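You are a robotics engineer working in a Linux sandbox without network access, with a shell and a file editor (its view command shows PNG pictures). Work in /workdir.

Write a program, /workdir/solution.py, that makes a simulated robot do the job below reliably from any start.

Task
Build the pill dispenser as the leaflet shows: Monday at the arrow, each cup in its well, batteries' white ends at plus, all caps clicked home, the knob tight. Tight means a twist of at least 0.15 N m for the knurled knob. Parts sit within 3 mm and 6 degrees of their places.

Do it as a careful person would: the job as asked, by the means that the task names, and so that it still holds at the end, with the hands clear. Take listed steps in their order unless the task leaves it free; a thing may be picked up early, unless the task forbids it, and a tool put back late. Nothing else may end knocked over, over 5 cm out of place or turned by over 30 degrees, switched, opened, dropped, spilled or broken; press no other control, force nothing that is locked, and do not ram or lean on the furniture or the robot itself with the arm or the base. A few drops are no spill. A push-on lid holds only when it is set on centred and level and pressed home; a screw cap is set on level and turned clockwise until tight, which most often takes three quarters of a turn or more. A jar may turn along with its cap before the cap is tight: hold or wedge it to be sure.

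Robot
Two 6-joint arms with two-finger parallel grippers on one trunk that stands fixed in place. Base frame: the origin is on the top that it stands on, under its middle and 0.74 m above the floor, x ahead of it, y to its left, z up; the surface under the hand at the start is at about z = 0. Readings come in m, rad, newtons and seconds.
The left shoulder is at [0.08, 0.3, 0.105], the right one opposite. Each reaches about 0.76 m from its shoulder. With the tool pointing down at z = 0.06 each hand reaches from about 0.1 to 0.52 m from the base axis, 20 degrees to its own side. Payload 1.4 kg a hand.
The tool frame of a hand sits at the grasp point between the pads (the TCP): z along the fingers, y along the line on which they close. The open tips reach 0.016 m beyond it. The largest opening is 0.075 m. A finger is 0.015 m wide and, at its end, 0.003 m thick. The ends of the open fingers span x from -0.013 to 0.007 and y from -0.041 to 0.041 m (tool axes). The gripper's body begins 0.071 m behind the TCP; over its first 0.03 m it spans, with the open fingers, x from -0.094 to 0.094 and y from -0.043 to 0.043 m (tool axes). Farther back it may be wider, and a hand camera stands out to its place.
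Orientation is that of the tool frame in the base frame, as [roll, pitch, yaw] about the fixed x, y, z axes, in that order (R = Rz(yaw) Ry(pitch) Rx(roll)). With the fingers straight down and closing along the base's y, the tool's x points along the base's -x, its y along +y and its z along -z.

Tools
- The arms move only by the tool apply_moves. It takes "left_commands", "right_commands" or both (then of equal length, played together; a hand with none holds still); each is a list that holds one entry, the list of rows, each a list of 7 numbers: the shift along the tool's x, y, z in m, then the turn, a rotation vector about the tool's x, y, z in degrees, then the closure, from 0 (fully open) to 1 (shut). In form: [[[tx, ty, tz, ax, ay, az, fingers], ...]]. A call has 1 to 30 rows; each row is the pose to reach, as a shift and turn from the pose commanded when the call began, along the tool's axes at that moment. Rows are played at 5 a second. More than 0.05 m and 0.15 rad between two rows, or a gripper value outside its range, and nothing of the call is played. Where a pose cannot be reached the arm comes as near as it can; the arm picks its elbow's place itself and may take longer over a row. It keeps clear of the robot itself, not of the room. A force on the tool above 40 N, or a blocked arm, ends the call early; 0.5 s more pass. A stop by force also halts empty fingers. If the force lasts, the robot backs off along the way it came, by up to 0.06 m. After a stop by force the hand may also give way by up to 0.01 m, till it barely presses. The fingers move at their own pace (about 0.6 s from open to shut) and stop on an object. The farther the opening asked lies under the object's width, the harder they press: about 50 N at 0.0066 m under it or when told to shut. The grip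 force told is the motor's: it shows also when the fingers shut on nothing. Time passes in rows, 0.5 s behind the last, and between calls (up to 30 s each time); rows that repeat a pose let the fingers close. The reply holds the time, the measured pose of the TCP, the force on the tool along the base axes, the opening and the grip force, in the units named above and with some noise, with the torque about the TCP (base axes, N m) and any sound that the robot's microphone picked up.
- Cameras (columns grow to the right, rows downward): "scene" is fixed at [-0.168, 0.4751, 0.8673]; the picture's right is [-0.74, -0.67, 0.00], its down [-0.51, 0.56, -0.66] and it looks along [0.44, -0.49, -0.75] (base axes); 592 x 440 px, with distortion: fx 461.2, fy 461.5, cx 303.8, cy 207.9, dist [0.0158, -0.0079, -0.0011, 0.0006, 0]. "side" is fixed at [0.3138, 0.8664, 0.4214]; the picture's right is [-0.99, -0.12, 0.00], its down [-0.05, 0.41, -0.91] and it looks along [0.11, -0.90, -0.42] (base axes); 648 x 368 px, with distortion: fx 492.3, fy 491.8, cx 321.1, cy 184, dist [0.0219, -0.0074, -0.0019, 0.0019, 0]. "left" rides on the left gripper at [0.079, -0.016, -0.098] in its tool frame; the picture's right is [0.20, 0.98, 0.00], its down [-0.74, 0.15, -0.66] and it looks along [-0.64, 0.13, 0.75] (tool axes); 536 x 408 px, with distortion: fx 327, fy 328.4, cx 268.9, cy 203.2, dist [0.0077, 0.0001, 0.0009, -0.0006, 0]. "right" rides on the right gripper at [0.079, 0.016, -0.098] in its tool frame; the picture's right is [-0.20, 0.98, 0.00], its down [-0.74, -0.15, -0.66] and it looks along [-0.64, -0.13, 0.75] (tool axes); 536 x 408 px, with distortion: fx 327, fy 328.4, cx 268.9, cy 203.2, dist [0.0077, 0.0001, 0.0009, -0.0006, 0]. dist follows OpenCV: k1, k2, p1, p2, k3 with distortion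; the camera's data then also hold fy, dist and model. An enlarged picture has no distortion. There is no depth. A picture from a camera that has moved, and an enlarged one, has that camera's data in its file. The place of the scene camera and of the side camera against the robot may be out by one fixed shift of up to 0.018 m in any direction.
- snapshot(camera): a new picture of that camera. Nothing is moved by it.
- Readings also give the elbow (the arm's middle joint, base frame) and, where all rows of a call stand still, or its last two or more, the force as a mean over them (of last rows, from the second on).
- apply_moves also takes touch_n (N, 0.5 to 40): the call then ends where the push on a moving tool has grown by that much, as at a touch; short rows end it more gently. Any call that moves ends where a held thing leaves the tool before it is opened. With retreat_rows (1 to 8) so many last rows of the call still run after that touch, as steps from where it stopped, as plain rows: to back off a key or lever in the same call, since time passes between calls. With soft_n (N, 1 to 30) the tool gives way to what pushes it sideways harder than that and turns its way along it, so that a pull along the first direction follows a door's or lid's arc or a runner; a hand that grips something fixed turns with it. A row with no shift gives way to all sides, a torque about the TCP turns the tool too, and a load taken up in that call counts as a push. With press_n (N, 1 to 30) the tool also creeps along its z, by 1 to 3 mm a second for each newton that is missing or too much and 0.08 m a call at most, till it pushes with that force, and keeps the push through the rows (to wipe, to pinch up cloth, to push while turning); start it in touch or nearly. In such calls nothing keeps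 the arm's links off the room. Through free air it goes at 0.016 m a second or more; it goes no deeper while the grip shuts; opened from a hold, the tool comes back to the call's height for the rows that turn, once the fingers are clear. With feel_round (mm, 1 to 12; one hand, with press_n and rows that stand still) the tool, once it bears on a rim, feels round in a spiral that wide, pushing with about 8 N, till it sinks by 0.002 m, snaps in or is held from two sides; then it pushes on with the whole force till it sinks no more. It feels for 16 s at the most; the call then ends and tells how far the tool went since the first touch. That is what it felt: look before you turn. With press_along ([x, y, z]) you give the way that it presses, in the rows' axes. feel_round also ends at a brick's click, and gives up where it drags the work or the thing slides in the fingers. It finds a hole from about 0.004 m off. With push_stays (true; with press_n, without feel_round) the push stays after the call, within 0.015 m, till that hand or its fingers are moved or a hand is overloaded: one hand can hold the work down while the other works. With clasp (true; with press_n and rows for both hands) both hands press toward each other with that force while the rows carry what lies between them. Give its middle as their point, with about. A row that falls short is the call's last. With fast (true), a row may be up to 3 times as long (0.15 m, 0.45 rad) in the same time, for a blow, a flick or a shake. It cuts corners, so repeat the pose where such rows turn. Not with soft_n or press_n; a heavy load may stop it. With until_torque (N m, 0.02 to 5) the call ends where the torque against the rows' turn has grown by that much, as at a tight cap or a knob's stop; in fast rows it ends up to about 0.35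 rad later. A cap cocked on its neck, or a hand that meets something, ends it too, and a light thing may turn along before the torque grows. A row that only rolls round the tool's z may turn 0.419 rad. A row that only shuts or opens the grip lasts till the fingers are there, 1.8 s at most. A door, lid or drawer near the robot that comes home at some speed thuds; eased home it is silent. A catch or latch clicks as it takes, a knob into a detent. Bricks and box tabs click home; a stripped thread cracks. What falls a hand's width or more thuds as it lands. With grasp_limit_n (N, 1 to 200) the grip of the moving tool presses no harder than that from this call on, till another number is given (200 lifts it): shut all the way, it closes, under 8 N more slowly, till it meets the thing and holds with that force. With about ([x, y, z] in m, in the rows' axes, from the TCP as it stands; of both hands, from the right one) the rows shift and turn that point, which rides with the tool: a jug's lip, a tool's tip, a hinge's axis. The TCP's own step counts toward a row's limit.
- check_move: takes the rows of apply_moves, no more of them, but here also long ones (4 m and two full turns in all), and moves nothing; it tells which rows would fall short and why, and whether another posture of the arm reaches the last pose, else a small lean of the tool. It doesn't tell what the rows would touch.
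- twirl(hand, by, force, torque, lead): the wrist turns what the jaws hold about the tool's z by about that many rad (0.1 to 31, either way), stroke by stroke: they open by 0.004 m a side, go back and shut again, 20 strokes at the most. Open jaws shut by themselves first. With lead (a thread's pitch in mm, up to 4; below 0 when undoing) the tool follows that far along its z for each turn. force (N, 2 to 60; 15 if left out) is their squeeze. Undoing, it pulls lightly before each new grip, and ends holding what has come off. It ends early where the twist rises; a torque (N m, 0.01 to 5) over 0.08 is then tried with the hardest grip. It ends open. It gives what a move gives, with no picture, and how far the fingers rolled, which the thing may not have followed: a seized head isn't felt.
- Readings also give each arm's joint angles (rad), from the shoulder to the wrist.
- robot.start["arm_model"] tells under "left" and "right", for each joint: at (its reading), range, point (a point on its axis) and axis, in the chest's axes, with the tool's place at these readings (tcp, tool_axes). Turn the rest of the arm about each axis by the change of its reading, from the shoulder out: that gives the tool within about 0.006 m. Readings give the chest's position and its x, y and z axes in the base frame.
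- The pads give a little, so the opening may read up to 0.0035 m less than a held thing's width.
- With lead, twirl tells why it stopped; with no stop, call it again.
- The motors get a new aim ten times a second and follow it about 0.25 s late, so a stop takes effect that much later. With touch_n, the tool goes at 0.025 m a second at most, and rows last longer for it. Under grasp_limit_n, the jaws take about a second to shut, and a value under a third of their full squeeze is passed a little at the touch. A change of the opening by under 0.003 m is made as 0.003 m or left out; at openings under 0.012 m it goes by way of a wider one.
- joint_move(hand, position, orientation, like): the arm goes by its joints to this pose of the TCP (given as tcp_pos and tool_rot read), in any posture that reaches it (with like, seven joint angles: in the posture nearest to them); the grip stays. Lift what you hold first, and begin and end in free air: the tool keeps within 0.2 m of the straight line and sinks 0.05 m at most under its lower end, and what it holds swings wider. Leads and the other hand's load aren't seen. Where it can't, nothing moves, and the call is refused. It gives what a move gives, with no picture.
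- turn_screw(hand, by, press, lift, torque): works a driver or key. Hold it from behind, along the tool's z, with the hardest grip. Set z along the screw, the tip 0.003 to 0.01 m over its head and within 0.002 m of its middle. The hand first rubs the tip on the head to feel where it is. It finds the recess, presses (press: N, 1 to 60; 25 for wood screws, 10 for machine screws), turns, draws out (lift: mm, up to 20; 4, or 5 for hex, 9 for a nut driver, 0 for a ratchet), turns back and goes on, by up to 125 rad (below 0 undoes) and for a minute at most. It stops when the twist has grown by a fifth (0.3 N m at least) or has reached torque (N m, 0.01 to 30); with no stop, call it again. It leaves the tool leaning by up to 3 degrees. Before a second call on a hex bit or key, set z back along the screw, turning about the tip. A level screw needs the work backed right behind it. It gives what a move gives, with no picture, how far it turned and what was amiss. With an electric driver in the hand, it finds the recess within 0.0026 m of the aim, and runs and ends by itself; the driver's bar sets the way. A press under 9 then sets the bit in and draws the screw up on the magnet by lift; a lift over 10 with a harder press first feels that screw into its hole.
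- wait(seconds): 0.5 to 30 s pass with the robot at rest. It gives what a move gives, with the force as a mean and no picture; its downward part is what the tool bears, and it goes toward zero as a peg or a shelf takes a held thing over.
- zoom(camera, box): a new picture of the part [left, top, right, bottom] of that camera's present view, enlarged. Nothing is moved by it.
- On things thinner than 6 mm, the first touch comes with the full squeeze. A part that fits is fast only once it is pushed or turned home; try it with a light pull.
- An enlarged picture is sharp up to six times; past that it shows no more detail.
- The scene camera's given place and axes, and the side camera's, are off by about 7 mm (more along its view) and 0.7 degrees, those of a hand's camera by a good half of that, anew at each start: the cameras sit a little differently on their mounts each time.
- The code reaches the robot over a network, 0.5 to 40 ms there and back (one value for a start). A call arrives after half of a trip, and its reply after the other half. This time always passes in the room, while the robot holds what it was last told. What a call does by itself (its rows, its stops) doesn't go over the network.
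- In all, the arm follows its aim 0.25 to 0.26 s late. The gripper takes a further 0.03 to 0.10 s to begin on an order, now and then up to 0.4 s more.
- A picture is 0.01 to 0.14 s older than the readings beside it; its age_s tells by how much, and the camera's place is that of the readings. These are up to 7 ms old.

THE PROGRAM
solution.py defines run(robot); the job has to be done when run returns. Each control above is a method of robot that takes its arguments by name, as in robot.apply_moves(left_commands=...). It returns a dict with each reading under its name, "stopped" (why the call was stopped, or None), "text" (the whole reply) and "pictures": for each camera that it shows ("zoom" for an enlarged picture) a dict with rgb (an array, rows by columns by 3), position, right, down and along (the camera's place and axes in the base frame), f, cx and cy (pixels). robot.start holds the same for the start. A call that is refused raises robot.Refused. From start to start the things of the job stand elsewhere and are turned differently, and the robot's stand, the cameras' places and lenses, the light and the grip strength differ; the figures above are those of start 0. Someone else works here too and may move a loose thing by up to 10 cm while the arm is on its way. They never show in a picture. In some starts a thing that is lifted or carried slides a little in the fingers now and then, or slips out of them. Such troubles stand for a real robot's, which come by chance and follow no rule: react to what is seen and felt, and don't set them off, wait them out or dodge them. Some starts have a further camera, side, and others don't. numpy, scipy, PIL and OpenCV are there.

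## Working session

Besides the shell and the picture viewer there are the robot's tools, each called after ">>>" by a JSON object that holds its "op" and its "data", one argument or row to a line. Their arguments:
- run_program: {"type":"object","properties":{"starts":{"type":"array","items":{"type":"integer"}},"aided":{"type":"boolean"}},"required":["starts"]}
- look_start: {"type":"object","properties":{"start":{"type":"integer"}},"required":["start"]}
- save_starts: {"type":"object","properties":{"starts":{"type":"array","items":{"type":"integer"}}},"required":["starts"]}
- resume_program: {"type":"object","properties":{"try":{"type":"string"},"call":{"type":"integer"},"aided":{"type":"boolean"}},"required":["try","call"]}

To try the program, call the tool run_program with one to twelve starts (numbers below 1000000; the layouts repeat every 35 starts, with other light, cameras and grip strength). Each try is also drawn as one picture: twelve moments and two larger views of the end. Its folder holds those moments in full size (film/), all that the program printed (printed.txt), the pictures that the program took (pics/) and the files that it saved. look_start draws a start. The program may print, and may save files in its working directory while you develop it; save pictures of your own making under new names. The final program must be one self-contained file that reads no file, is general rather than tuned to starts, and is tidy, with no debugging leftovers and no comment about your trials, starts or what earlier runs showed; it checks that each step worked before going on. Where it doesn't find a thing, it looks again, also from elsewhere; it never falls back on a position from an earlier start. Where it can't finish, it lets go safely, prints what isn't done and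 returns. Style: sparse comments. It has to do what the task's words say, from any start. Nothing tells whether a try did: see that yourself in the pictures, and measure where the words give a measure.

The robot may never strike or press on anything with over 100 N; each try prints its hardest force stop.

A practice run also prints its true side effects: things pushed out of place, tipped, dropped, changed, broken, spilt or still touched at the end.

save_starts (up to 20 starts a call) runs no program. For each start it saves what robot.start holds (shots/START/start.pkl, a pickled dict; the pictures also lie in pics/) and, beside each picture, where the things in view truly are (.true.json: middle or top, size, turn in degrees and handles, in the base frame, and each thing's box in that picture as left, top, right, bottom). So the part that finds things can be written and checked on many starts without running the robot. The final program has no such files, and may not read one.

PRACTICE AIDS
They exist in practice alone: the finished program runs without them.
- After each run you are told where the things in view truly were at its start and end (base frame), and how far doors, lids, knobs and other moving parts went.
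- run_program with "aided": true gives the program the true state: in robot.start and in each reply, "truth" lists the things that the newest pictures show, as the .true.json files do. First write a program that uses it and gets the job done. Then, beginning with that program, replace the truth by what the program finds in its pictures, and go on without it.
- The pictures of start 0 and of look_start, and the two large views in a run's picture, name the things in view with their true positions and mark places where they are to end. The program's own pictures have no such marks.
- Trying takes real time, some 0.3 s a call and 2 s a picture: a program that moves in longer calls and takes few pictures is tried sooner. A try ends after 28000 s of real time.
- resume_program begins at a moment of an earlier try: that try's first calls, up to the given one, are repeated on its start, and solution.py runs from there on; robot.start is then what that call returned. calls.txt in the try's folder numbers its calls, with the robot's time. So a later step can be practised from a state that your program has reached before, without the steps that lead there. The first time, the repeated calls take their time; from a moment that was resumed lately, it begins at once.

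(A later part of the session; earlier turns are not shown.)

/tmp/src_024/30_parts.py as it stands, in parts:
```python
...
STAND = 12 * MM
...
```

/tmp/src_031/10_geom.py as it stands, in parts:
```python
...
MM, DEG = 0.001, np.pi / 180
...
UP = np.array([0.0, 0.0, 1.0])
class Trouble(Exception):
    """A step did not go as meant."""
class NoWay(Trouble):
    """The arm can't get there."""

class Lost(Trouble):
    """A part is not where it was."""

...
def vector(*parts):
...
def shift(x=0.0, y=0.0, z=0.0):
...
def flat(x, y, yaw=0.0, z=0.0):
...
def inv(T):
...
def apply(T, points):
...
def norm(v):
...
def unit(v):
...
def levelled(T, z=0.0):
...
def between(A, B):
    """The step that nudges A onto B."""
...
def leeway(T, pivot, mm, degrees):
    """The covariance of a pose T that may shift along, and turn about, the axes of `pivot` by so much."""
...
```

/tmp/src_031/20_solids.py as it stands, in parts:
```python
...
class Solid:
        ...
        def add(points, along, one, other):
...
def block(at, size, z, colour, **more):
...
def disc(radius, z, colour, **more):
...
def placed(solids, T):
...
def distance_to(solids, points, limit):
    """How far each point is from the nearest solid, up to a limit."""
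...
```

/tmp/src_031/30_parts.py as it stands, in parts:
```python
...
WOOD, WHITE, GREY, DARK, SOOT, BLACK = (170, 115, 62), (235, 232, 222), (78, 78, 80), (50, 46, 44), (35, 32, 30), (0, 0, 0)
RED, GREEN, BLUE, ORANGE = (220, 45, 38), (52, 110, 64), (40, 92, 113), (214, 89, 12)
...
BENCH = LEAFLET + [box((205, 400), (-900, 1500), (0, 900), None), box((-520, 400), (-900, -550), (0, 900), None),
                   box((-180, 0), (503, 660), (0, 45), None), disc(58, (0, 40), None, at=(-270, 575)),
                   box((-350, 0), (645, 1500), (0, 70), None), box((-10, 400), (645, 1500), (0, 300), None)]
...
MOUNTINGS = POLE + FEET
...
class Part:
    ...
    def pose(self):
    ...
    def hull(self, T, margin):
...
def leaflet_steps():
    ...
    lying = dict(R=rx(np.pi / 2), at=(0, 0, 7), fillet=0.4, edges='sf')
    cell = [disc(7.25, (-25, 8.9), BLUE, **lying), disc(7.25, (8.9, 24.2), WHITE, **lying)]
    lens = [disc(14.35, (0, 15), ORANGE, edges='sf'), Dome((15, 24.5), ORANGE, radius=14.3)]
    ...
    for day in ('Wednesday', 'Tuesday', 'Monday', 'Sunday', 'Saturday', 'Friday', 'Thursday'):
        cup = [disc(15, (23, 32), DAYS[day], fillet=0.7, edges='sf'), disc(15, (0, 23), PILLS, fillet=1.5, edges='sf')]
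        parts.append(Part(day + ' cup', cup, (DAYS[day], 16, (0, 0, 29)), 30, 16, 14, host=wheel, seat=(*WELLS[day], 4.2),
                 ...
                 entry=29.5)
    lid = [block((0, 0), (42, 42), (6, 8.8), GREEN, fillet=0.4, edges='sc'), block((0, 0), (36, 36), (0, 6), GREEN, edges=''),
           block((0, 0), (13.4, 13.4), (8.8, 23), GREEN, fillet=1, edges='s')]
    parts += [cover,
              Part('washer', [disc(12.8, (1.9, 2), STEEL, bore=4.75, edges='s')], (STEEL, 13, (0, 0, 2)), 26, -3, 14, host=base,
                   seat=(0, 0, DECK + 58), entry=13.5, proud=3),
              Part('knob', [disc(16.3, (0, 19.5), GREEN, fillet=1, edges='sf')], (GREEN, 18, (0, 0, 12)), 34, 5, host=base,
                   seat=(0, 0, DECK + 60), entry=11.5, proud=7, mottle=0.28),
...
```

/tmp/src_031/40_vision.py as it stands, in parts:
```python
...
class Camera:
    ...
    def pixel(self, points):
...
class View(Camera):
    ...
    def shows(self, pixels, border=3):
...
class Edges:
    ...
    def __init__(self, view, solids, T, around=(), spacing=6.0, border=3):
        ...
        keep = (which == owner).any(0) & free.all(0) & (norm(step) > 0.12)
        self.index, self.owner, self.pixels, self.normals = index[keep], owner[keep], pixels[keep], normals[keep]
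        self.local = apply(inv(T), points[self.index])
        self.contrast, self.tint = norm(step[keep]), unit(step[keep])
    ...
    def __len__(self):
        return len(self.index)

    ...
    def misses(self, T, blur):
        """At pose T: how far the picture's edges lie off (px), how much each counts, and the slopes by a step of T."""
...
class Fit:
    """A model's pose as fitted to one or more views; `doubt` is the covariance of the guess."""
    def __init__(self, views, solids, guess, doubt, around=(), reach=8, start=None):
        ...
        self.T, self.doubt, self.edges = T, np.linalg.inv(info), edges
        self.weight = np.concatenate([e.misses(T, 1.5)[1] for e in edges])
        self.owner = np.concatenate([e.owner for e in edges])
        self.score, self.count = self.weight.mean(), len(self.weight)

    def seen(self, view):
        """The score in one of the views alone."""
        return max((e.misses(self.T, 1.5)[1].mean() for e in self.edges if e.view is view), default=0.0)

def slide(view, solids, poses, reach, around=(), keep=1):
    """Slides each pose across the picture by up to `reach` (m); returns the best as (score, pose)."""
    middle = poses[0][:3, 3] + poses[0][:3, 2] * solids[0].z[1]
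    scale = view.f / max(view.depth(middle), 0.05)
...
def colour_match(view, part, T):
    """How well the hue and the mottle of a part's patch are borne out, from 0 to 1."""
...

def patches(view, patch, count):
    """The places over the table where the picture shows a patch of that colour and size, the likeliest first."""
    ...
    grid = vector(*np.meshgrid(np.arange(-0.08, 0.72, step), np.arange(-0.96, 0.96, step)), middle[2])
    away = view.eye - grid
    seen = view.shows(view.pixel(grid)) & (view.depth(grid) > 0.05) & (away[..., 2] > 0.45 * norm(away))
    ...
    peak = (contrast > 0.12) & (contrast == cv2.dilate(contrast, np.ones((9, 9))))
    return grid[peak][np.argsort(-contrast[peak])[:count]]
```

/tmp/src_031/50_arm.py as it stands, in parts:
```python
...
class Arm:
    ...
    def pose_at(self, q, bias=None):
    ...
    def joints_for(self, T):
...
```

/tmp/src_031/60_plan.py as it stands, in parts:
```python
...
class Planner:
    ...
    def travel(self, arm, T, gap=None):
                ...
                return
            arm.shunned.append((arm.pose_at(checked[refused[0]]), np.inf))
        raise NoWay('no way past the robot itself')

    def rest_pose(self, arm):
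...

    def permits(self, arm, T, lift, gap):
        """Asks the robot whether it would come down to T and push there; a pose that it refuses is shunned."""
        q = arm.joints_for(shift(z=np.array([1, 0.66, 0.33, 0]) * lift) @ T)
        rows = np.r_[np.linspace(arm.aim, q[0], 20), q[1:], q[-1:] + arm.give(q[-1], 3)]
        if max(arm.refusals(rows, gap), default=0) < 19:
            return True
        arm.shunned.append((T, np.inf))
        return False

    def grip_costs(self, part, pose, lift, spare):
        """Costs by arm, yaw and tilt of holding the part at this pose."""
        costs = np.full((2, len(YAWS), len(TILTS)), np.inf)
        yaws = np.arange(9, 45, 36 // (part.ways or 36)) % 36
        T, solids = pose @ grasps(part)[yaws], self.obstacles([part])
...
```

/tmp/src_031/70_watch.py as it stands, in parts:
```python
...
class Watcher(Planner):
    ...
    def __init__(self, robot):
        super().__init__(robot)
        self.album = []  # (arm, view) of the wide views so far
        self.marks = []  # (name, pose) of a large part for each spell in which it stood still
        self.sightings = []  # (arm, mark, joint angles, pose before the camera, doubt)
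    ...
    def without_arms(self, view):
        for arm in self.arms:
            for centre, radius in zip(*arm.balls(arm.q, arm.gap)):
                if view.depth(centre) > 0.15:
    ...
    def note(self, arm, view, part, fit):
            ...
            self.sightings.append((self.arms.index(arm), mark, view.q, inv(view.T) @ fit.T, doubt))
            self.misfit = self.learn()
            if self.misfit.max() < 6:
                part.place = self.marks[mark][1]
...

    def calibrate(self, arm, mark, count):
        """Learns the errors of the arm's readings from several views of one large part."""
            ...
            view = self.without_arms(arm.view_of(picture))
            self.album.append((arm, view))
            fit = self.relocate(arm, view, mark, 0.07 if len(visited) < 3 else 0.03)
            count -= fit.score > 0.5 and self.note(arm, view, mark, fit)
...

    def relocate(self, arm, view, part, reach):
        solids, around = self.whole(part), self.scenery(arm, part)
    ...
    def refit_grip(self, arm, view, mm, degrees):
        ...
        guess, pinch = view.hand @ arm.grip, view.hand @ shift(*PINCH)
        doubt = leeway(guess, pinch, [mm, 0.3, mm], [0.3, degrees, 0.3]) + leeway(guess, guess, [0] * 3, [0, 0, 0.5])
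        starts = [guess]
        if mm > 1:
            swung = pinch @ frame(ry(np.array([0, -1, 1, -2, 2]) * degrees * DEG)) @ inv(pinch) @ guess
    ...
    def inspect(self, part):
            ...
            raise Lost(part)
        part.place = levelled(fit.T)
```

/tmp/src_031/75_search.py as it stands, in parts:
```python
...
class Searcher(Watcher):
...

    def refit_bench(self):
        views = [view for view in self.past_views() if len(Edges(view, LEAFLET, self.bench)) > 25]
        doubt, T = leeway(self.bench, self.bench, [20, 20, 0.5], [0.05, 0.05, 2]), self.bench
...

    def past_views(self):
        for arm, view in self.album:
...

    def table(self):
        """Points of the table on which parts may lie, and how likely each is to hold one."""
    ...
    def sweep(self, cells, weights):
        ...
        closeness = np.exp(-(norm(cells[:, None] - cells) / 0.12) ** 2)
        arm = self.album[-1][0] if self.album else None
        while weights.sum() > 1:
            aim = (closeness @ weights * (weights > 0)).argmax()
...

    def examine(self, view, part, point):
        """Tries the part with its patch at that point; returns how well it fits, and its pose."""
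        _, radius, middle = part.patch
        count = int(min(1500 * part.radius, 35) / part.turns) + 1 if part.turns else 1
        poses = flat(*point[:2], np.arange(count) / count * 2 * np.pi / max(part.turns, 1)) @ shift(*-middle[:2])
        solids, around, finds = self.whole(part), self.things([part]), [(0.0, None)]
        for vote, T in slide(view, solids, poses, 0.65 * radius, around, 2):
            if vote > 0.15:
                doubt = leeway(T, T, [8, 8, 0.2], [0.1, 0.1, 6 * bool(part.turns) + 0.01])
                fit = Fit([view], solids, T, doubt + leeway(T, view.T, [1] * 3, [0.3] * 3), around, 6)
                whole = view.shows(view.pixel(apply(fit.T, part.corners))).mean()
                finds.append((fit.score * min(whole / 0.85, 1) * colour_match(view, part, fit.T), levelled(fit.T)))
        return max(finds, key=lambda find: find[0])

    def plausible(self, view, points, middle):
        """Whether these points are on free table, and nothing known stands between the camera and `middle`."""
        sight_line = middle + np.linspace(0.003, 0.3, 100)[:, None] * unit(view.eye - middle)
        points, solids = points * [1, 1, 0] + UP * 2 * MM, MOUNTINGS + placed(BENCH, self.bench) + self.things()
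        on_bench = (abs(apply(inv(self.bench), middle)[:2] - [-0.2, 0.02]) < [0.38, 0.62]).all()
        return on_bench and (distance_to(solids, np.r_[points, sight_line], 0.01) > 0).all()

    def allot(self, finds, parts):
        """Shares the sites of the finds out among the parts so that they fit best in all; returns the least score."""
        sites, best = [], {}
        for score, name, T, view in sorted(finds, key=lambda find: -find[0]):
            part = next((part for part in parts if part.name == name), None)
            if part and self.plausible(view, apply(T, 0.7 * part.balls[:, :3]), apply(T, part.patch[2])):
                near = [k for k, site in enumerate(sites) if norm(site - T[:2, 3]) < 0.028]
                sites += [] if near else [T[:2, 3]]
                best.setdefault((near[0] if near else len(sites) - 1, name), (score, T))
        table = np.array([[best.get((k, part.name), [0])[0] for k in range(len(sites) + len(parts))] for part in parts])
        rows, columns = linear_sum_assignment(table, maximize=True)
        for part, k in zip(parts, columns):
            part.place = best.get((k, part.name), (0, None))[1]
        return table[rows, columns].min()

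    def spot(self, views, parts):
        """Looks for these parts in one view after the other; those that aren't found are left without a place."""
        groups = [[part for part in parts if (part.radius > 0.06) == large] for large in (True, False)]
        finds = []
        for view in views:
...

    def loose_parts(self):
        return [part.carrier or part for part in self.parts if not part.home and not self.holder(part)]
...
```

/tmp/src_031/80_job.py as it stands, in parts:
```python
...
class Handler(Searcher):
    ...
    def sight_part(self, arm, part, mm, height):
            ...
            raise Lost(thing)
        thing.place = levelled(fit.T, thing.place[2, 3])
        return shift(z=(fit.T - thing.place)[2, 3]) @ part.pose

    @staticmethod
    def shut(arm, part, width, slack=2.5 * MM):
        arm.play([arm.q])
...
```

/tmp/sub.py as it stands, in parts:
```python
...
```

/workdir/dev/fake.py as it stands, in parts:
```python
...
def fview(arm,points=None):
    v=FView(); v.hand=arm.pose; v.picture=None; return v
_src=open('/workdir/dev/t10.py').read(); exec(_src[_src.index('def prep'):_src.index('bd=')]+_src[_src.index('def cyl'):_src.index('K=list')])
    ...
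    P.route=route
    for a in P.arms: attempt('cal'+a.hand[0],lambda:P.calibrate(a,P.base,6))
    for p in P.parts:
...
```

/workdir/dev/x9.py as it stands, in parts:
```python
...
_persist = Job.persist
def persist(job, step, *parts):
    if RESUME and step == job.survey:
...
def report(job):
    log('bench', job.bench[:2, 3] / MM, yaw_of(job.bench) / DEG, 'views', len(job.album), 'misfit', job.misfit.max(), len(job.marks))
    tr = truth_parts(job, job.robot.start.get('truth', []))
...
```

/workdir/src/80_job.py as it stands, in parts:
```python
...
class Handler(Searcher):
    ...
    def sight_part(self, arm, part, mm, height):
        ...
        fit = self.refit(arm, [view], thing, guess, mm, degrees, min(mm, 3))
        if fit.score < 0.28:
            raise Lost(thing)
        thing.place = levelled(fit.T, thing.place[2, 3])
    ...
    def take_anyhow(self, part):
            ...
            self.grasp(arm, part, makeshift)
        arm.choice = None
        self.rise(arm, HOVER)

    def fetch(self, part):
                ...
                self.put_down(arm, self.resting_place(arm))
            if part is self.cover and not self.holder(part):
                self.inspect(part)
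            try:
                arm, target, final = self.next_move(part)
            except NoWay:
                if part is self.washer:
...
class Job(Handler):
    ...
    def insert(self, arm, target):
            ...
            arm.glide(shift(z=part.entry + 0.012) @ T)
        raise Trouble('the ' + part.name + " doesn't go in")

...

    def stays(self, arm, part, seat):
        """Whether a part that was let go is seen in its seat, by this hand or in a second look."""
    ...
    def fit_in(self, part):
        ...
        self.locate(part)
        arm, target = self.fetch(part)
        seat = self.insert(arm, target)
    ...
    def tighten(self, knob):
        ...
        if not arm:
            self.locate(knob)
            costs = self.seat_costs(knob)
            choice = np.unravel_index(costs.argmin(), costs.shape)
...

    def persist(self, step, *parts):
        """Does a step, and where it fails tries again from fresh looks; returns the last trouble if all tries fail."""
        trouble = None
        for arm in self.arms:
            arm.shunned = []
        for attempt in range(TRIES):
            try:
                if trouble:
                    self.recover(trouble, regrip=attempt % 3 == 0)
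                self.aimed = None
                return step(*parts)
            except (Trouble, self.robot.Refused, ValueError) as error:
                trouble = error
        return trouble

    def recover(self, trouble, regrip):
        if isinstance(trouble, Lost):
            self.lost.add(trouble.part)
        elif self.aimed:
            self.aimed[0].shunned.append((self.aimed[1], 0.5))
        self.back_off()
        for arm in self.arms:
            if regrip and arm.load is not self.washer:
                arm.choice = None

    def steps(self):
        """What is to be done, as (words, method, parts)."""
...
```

```bash
cd /workdir; cat > /tmp/ed.py <<'E'
exec(open('/workdir/dev/sub.py').read())
f='src/10_geom.py'
sub(f,'''class Lost(Trouble):''','''class Missing(Trouble):
    """A search has found nothing."""


class Lost(Trouble):''')
f='src/30_parts.py'
sub(f,"disc(7.25, (-25, 8.9), BLUE, **lying), disc(7.25, (8.9, 24.2), WHITE, **lying)","disc(7.2, (-25.1, 9), BLUE, **lying), disc(7.2, (9, 24.3), WHITE, **lying)")
sub(f,"PILLS, fillet=1.5,","PILLS, fillet=3,")
span(f,"    lid = [block","    parts += [cover,",'''    lid = [block((0, 0), (41.8, 41.8), (7.5, 9), GREEN, fillet=0.4, edges='sc'), block((0, 0), (36, 36), (0, 7.5), GREEN, edges=''),
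           block((0, 0), (13.4, 13.4), (9, 23), GREEN, fillet=1, edges='s')]
''')
sub(f,"26, -3, 14, host=base,","26, -5, 25, host=base,")
sub(f,"entry=13.5, proud=3)","entry=13.5, proud=5)")
sub(f,"disc(16.3, (0, 19.5), GREEN","disc(16.35, (0, 18.7), GREEN")
f='src/40_vision.py'
span(f,"\n    def seen(self, view):","\n\ndef slide(","")
sub(f,'''        self.weight = np.concatenate([e.misses(T, 1.5)[1] for e in edges])
        self.owner = np.concatenate([e.owner for e in edges])
        self.score, self.count = self.weight.mean(), len(self.weight)
''','''        weight = np.concatenate([e.misses(T, 1.5)[1] for e in edges])
        self.score, self.count = weight.mean(), len(weight)
''')
sub(f,"self.index, self.owner, self.pixels, self.normals = index[keep], owner[keep], pixels[keep], normals[keep]\n        self.local = apply(inv(T), points[self.index])","self.local, self.pixels, self.normals = apply(inv(T), points[index[keep]]), pixels[keep], normals[keep]")
sub(f,"return len(self.index)","return len(self.local)")
span(f,"def patches(","    away = view.eye",'''def patches(view, patch, level):
    """The places over that level where the picture shows a patch of that colour and size, the likeliest first."""
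    colour, radius, middle = patch
    step = radius / 4
    grid = vector(*np.meshgrid(np.arange(-0.08, 0.72, step), np.arange(-0.96, 0.96, step)), level + middle[2])
''')
sub(f,"np.argsort(-contrast[peak])[:count]]","np.argsort(-contrast[peak])[:12]]")

f='src/60_plan.py'
sub(f,'''            arm.shunned.append((arm.pose_at(checked[refused[0]]), np.inf))
        raise NoWay('no way past the robot itself')
''','''            barred = arm.pose_at(checked[refused[0]])
            if norm((barred - arm.pose)[:3, 3]) > 0.03 or not self.withdraw(arm):
                arm.shunned.append((barred, np.inf))
        raise NoWay('no way past the robot itself')

    def withdraw(self, arm):
        """Moves a cramped hand a little up and out from the robot, if there is room."""
        q = arm.joints_for(shift(*0.025 * (UP + unit((arm.pose[:3, 3] - arm.foot) * [1, 1, 0]))) @ arm.pose)
        free = arm.room(q) > 0.03 and self.clearance(arm, q, arm.gap, self.obstacles(), self.load_balls(arm)) > 0
        if free:
            arm.play(arm.rows_to(q))
        return free and not arm.cut_short
''')
span(f,"    def permits(","    def grip_costs(",'''    def permits(self, arm, T, lift, gap):
        """Asks the robot whether it would come down to T and push there, also from a little nearer to itself."""
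        way = shift(z=np.array([1, 0.66, 0.33, 0]) * lift) @ T
        q, nearer = arm.joints_for(np.array([way, shift(*6 * MM * unit(arm.foot - T[:3, 3])) @ way]))
        rows = np.r_[np.linspace(arm.aim, q[0], 20), q[1:], q[-1:] + arm.give(q[-1], 3), nearer[::-1]]
        refused = [row for row in arm.refusals(rows, gap) if row >= 19]
        only_just = bool(refused) and refused[0] >= 24
        if not refused or only_just and arm.reluctance(T) > 0:
            return True
        arm.shunned.append((T, 0.7 if only_just else np.inf))
        return False

''')

f='src/70_watch.py'
sub(f,"        self.album = []  # (arm, view) of the wide views so far\n","")
sub(f,'''            self.misfit = self.learn()
            if self.misfit.max() < 6:''','''            if self.learn().max() < 6:''')
span(f,"    def calibrate(","    def relocate(",'''    def calibrate(self, arm, mark):
        """Learns the errors of the arm's readings from several views of one large part; returns the views."""
        self.give_way(arm)
        views, good = [], 0
        while good < 6 and len(views) < 10:
            T, cost = self.viewpoints(arm, apply(mark.pose, mark.corners.mean(0)), (0.22, 0.28, 0.35, 0.45),
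                                      (-15, 0, 10, 20, 30, 45, 60), (-20, 0, 20))
            if not len(T):
                return views
            cost += T[:, 2, 2] > -0.8
            if views:
                apart = norm((arm.joints_for(T)[:, None] - [view.q for view in views]) * [1, 1, 1, 1.5, 2, 0.7]).min(1)
                cost -= 2 * np.minimum(apart, 1.2)
            self.travel(arm, T[cost.argmin()])
            picture = arm.view().picture
            if len(arm.finger_views) < 5:
                arm.find_fingers(picture)
            views.append(self.without_arms(arm.view_of(picture)))
            fit = self.relocate(arm, views[-1], mark, 0.07 if len(views) < 3 else 0.03)
            good += fit.score > 0.5 and self.note(arm, views[-1], mark, fit)
        if good < 4:
            raise Trouble(f'the {mark.name} is not seen well enough')
        return views

''')
sub(f,"        doubt = leeway(guess, pinch, [mm, 0.3, mm], [0.3, degrees, 0.3]) + leeway(guess, guess, [0] * 3, [0, 0, 0.5])\n",
"""        doubt = leeway(guess, pinch, [mm, 0.3, mm], [0.3, degrees, 0.3])
        doubt += leeway(guess, guess, [0] * 3, [0, 0, degrees if part.turns and not part.ways else 0.5])
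""")
sub(f,"        part.place = levelled(fit.T)\n","        part.place = levelled(fit.T, part.place[2, 3])\n")

f='src/75_search.py'
sub(f,'''    def refit_bench(self):
        views = [view for view in self.past_views() if''','''    def refit_bench(self, views):
        views = [view for view in views if''')
span(f,"    def past_views(","    def table(","")
sub(f,"        arm = self.album[-1][0] if self.album else None\n","        arm = None\n")
sub(f,"                self.album.append((arm, view))\n","")
span(f,"    def examine(","    def loose_parts(",'''    def examine(self, view, part, point):
        """Tries the part with its patch at that point; returns how well it fits, and its pose."""
        _, radius, middle = part.patch
        count = int(min(1500 * part.radius, 35) / part.turns) + 1 if part.turns else 1
        poses = flat(*point[:2], np.arange(count) / count * 2 * np.pi / max(part.turns, 1), point[2]) @ shift(*-middle)
        solids, around, finds = self.whole(part), self.things([part]), [(0.0, None)]
        for vote, T in slide(view, solids, poses, 0.65 * radius, around, 2):
            if vote > 0.15:
                doubt = leeway(T, T, [8, 8, 0.2], [0.1, 0.1, 6 * bool(part.turns) + 0.01])
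                fit = Fit([view], solids, T, doubt + leeway(T, view.T, [1] * 3, [0.3] * 3), around, 6)
                whole = view.shows(view.pixel(apply(fit.T, part.corners))).mean()
                finds.append((fit.score * min(whole / 0.85, 1) * colour_match(view, part, fit.T), levelled(fit.T, T[2, 3])))
        return max(finds, key=lambda find: find[0])

    def plausible(self, view, middle, level, footprint):
        """Whether there is room to stand on that level, and nothing known is between the camera and `middle`."""
        solids = MOUNTINGS + placed(BENCH, self.bench) + self.things()
        sight_line = middle + np.linspace(0.003, 0.3, 100)[:, None] * unit(view.eye - middle)
        free = distance_to(solids, np.r_[vector(*footprint.T[:2], level + 2 * MM), sight_line], 0.01).min() > 0
        if level > MM:
            return free and distance_to(solids, vector(*middle[:2], level - MM), 0.01) < 0
        return free and (abs(apply(inv(self.bench), middle)[:2] - [-0.2, 0.02]) < [0.38, 0.62]).all()

    def allot(self, finds, parts):
        """Shares the sites of the finds out among the parts so that they fit best in all; returns the least score."""
        sites, best = [], {}
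        for score, name, T, view in sorted(finds, key=lambda find: -find[0]):
            part = next((part for part in parts if part.name == name), None)
            if part and self.plausible(view, apply(T, part.patch[2]), T[2, 3], apply(T, 0.7 * part.balls[:, :3])):
                near = [k for k, site in enumerate(sites) if norm(site - T[:2, 3]) < 0.028]
                sites += [] if near else [T[:2, 3]]
                best.setdefault((near[0] if near else len(sites) - 1, name), (score, T))
        table = np.array([[best.get((k, part.name), [0])[0] for k in range(len(sites) + len(parts))] for part in parts])
        rows, columns = linear_sum_assignment(table, maximize=True)
        for part, k in zip(parts, columns):
            part.place = best.get((k, part.name), (0, None))[1]
        return table[rows, columns].min()

    def spot(self, views, parts, levels=(0.0,)):
        """Looks for these parts in one view after the other, and returns the views; those not found get no place."""
        groups = [[part for part in parts if (part.radius > 0.06) == large] for large in (True, False)]
        finds, used = [], []
        for view in views:
            least = 1
            used.append(view)
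            for part in parts:
                part.place = None
            for group in filter(None, groups):
                for part, level in itertools.product({part.name: part for part in group}.values(), levels):
                    settled = [apply(T, part.patch[2]) for score, name, T, _ in finds if name == part.name and score > 0.65]
                    points = [p for p in patches(view, part.patch, level) if self.plausible(view, p, level, p[None])
                              and all(norm(p - earlier) > 1.2 * part.patch[1] for earlier in settled)]
                    for point in points[:3] if part.radius < 0.06 or not settled else []:
                        score, T = self.examine(view, part, point)
                        finds += [(score, part.name, T, view)] * int(score > LIKELY)
                least = min(least, self.allot(finds, group))
            if least > SURE:
                break
        return used

    def find(self, part):
        """Looks for one part round its last place, also on top of wide things; failing that, for all loose parts."""
        cells, weights = self.table()
        near = 0 if part.place is None else norm(cells[:, :2] - part.place[:2, 3]) < 0.12 + part.radius / 2
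        tops = {round(s.T[2, 3] + s.z[1], 3) for s in self.things([part]) if s.reach > 0.04 + part.radius and not s.bore}
        overviews = map(self.overview, self.fixed_cameras if part is self.base else ())
        self.spot(itertools.chain(overviews, self.sweep(cells, 0.1 * weights + near)), [part], {0.0} | tops)
        if part.place is None and part is not self.base:
            self.spot(self.sweep(cells, weights), self.loose_parts())
        if part.place is None:
            raise Missing(f'the {part.name} is not to be found')

    def locate(self, part):
        """Finds a part again if it was missed."""
        if part in self.lost or part.place is None:
            self.find(part)
            self.lost.discard(part)
            if part is self.base:
                self.inspect(part)

''')
span(f,"        for arm in self.arms:\n            self.calibrate(",None,'''        album, (cells, weights) = {arm: self.calibrate(arm, self.base) for arm in self.arms}, self.table()
        for arm, views in album.items():
            for view in views:
                view.T = arm.pose_at(view.q) @ arm.mount()
                weights = weights * (1 - 0.7 * self.shown(view, cells))
        self.refit_bench(self.spot(itertools.chain(*album.values(), self.sweep(cells, weights)), self.loose_parts()))
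''')

f='src/80_job.py'
sub(f,'''        if fit.score < 0.28:
            raise Lost(thing)''','''        if fit.count < 20:
            raise Trouble(f'the {thing.name} is hidden')
        if fit.score < 0.28:
            raise Lost(thing)''')
sub(f,'''            if part is self.cover and not self.holder(part):
                self.inspect(part)
''','''            if part is self.cover and not self.holder(part):
                self.inspect(part)
            if part is self.washer and not (part.carrier or self.holder(part)):
                part.tip = -1.5 * MM  # off its stand, it is pinched with the fingertips on what it lies on
''')
sub(f,'''        raise Trouble('the ' + part.name + " doesn't go in")''','''        arm.choice = None
        raise Trouble(f"the {part.name} doesn't go in")''')
span(f,"    def stays(","        arm, target = self.fetch(part)",'''    def shows_at(self, arm, view, part, pose, least):
        fit = self.refit(arm, [view], part, pose, 1.5, 2 if part.turns else 0.01, 1.5)
        return fit.score > least and norm(between(pose, fit.T)[:3]) < 4.5 * MM

    def is_there(self, part):
        """Whether a fresh look shows a part at its place on the base."""
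        place = inv(self.base.pose) @ part.pose
        arm, view = self.look_at(part)
        return self.shows_at(arm, view, part, self.sight_host(arm, [view], self.base, self.base.pose, 4) @ place, 0.3)

    def stays(self, arm, part, seat):
        """Whether a part that was let go is seen in its seat, by this hand or in a second look."""
        return self.shows_at(arm, arm.view(part.hull(seat, 0.02)), part, seat, 0.4) or self.is_there(part)

    def look_in_seat(self, part):
        """Looks for a part that was lost over its seat. All but the washer are taken out again, to be set in properly."""
        seat = part.host.pose @ part.seat @ shift(z=0 if part is self.washer else part.proud)
        if part.place is not None and norm((part.place - seat)[:2, 3]) < 0.03:
            part.place = seat
            if self.is_there(part):
                self.lost.discard(part)
                if part is self.washer:
                    part.place, part.home = part.seat, True

    def fit_in(self, part):
        self.locate(self.base)
        if part in self.lost:
            self.look_in_seat(part)
        if part.home:
            return
        self.locate(part.carrier or part)
''')
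sub(f,"            self.locate(knob)\n","            self.locate(self.base)\n")
span(f,"    def persist(","    def steps(",'''    def persist(self, step, *parts):
        """Does a step, and where it fails tries again from fresh looks; returns the last trouble if all tries fail."""
        troubles = []
        for arm in self.arms:
            arm.shunned = []
        while len(troubles) < TRIES and sum(isinstance(trouble, Missing) for trouble in troubles) < 3:
            try:
                if troubles:
                    self.recover(troubles[-1], regrip=len(troubles) % 3 == 0)
                self.aimed = None
                return step(*parts)
            except (Trouble, self.robot.Refused, ValueError) as error:
                troubles.append(error)
        return troubles[-1]

    def recover(self, trouble, regrip):
        if isinstance(trouble, Lost):
            self.lost.add(trouble.part)
        elif self.aimed:
            self.aimed[0].shunned.append((self.aimed[1], 0.5))
        self.back_off()
        for arm in self.arms:
            if regrip:
                arm.choice = None

''')
sub('dev/x9.py',"'views', len(job.album), 'misfit', job.misfit.max(), ","") if 'job.album' in open('/workdir/dev/x9.py').read() else None
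E
python /tmp/ed.py; grep -n "album\|misfit\|\.owner\|\.weight\|\.seen(" dev/hooks.py dev/trace.py dev/x9.py dev/fake.py dev/replay.py dev/tune.py src/*.py
```

```text
src/75_search.py:180:        album, (cells, weights) = {arm: self.calibrate(arm, self.base) for arm in self.arms}, self.table()
src/75_search.py:181:        for arm, views in album.items():
src/75_search.py:185:        self.refit_bench(self.spot(itertools.chain(*album.values(), self.sweep(cells, weights)), self.loose_parts()))
```

```bash
cd /workdir; cat > /tmp/ed.py <<'E'
exec(open('/workdir/dev/sub.py').read())
f='src/80_job.py'
sub(f,'''        thing.place = levelled(fit.T, thing.place[2, 3])
''','''        thing.place = levelled(fit.T, thing.place[2, 3])
        if part.carrier and self.refit(arm, [view], part, fit.T @ shift(z=STAND), 2, 0.01).score < 0.18:
            part.place, part.carrier = thing.place, None
            raise Lost(part)
''')
sub('src/75_search.py',"[part], {0.0} | tops)","[part], {0.0, STAND} | tops)")
sub('dev/fake.py',"P.calibrate(a,P.base,6)","P.calibrate(a,P.base)")
sub('dev/fake.py',"v.picture=None;","v.picture=None; v.q=arm.q;")
E
python /tmp/ed.py
cat > dev/inject.py <<'E'

START = int(os.getcwd().rsplit('start', 1)[1])
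PLAN = eval(open('/workdir/dev/inject_plan.txt').read())
WHICH, FAULTS = PLAN.get(START, (range(16), {}))
FAULTS = dict(FAULTS)
_insert = Job.insert
def insert(job, arm, target):
    part = arm.load; fault = FAULTS.pop(job.parts.index(part), None)
    if fault == 'regrip':
        arm.choice = None; raise Trouble('INJECTED regrip')
    if fault == 'here':
        log('INJECT drop here'); arm.set_gap(arm.gap + 0.012); part.place = levelled(arm.pose @ arm.grip); arm.load = None; raise Lost(part)
    if fault:
        seat = part.host.pose @ target
        job.travel(arm, job.above(arm, seat @ inv(arm.grip), job.lift_over(part), arm.gap))
        seat = job.sight_seat(arm, target, seat, 4)
        job.approach(arm, seat @ inv(arm.grip), part.entry + 0.004)
        seat = job.sight_seat(arm, target, seat, 1.5)
        T = seat @ shift(fault[0] * MM, fault[1] * MM) @ inv(arm.grip)
        job.centre(arm, T, np.array([3, 2.5, 2, 1.5]) * MM + part.entry + fault[2] * MM, 0.55 * MM)
        log('INJECT drop', fault); arm.set_gap(arm.gap + 0.008); part.place = levelled(arm.pose @ arm.grip); arm.load = None; raise Lost(part)
    return _insert(job, arm, target)
Job.insert = insert
wrap_method(Job, 'is_there', lambda job, r, part: log('  is_there', part.name, r))
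E
cat > dev/inject_plan.txt <<'E'
{81: ([2, 12, 13, 14, 15], {}),
 38: ([12, 13], {13: 'regrip'}),
 75: ([12, 13], {13: (40, 20, 0)}),
 77: ([12, 13, 15], {13: (0, 0, 0), 15: (30, 50, 8)}),
 83: ([12, 13, 14], {14: (20, 45, 0)}),
 87: ([12, 13, 15], {15: (0, 0, 0)}),
 88: ([12, 13], {12: (0, 0, 0)}),
 71: ([0, 1, 12, 13], {0: (0, 0, 0)}),
 60: ([0, 2], {0: (70, -30, 0), 2: (0, 0, 0)}),
 67: ([4, 5, 6], {4: (0, 0, 0), 5: (0, 0, 0), 6: 'here'}),
 79: ([3, 12, 13], {3: (0, 0, 0), 13: 'here'}),
 43: ([12, 13, 14], {13: 'regrip', 14: (0, 0, 0)})}
E
export OMP_NUM_THREADS=1 OPENBLAS_NUM_THREADS=1; dev/build.sh hooks trace x9 inject; (python dev/fake.py 0 3 11 15 1 > /tmp/f1.txt 2>&1 &  python dev/fake.py 25 32 7 9 29 > /tmp/f2.txt 2>&1; wait); cat /tmp/f1.txt /tmp/f2.txt | cut -c1-250
```

```text
0 24s rows 1407 calls 464 shunned 6 downs 0  
3 14s rows 1443 calls 488 shunned 1 downs 1  
11 28s rows 1529 calls 496 shunned 401 downs 2 ['battery', 'battery'] battery: no grip reaches the battery fit_in>fetch>take_anyhow>take_anyhow>makeshift_move
15 47s rows 1338 calls 464 shunned 4 downs 1  knob: no clear way fit_in>fetch>grasp>travel>route>route
1 23s rows 1457 calls 477 shunned 11 downs 1  Saturda: no clear way fit_in>insert>travel>route>route
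25 63s rows 1688 calls 553 shunned 34 downs 3 ['battery'] 
32 51s rows 1697 calls 526 shunned 8 downs 2 ['battery'] 
7 17s rows 1656 calls 526 shunned 0 downs 2 ['battery'] 
9 17s rows 1723 calls 528 shunned 7 downs 2 ['battery'] 
29 14s rows 1617 calls 495 shunned 4 downs 1  
```

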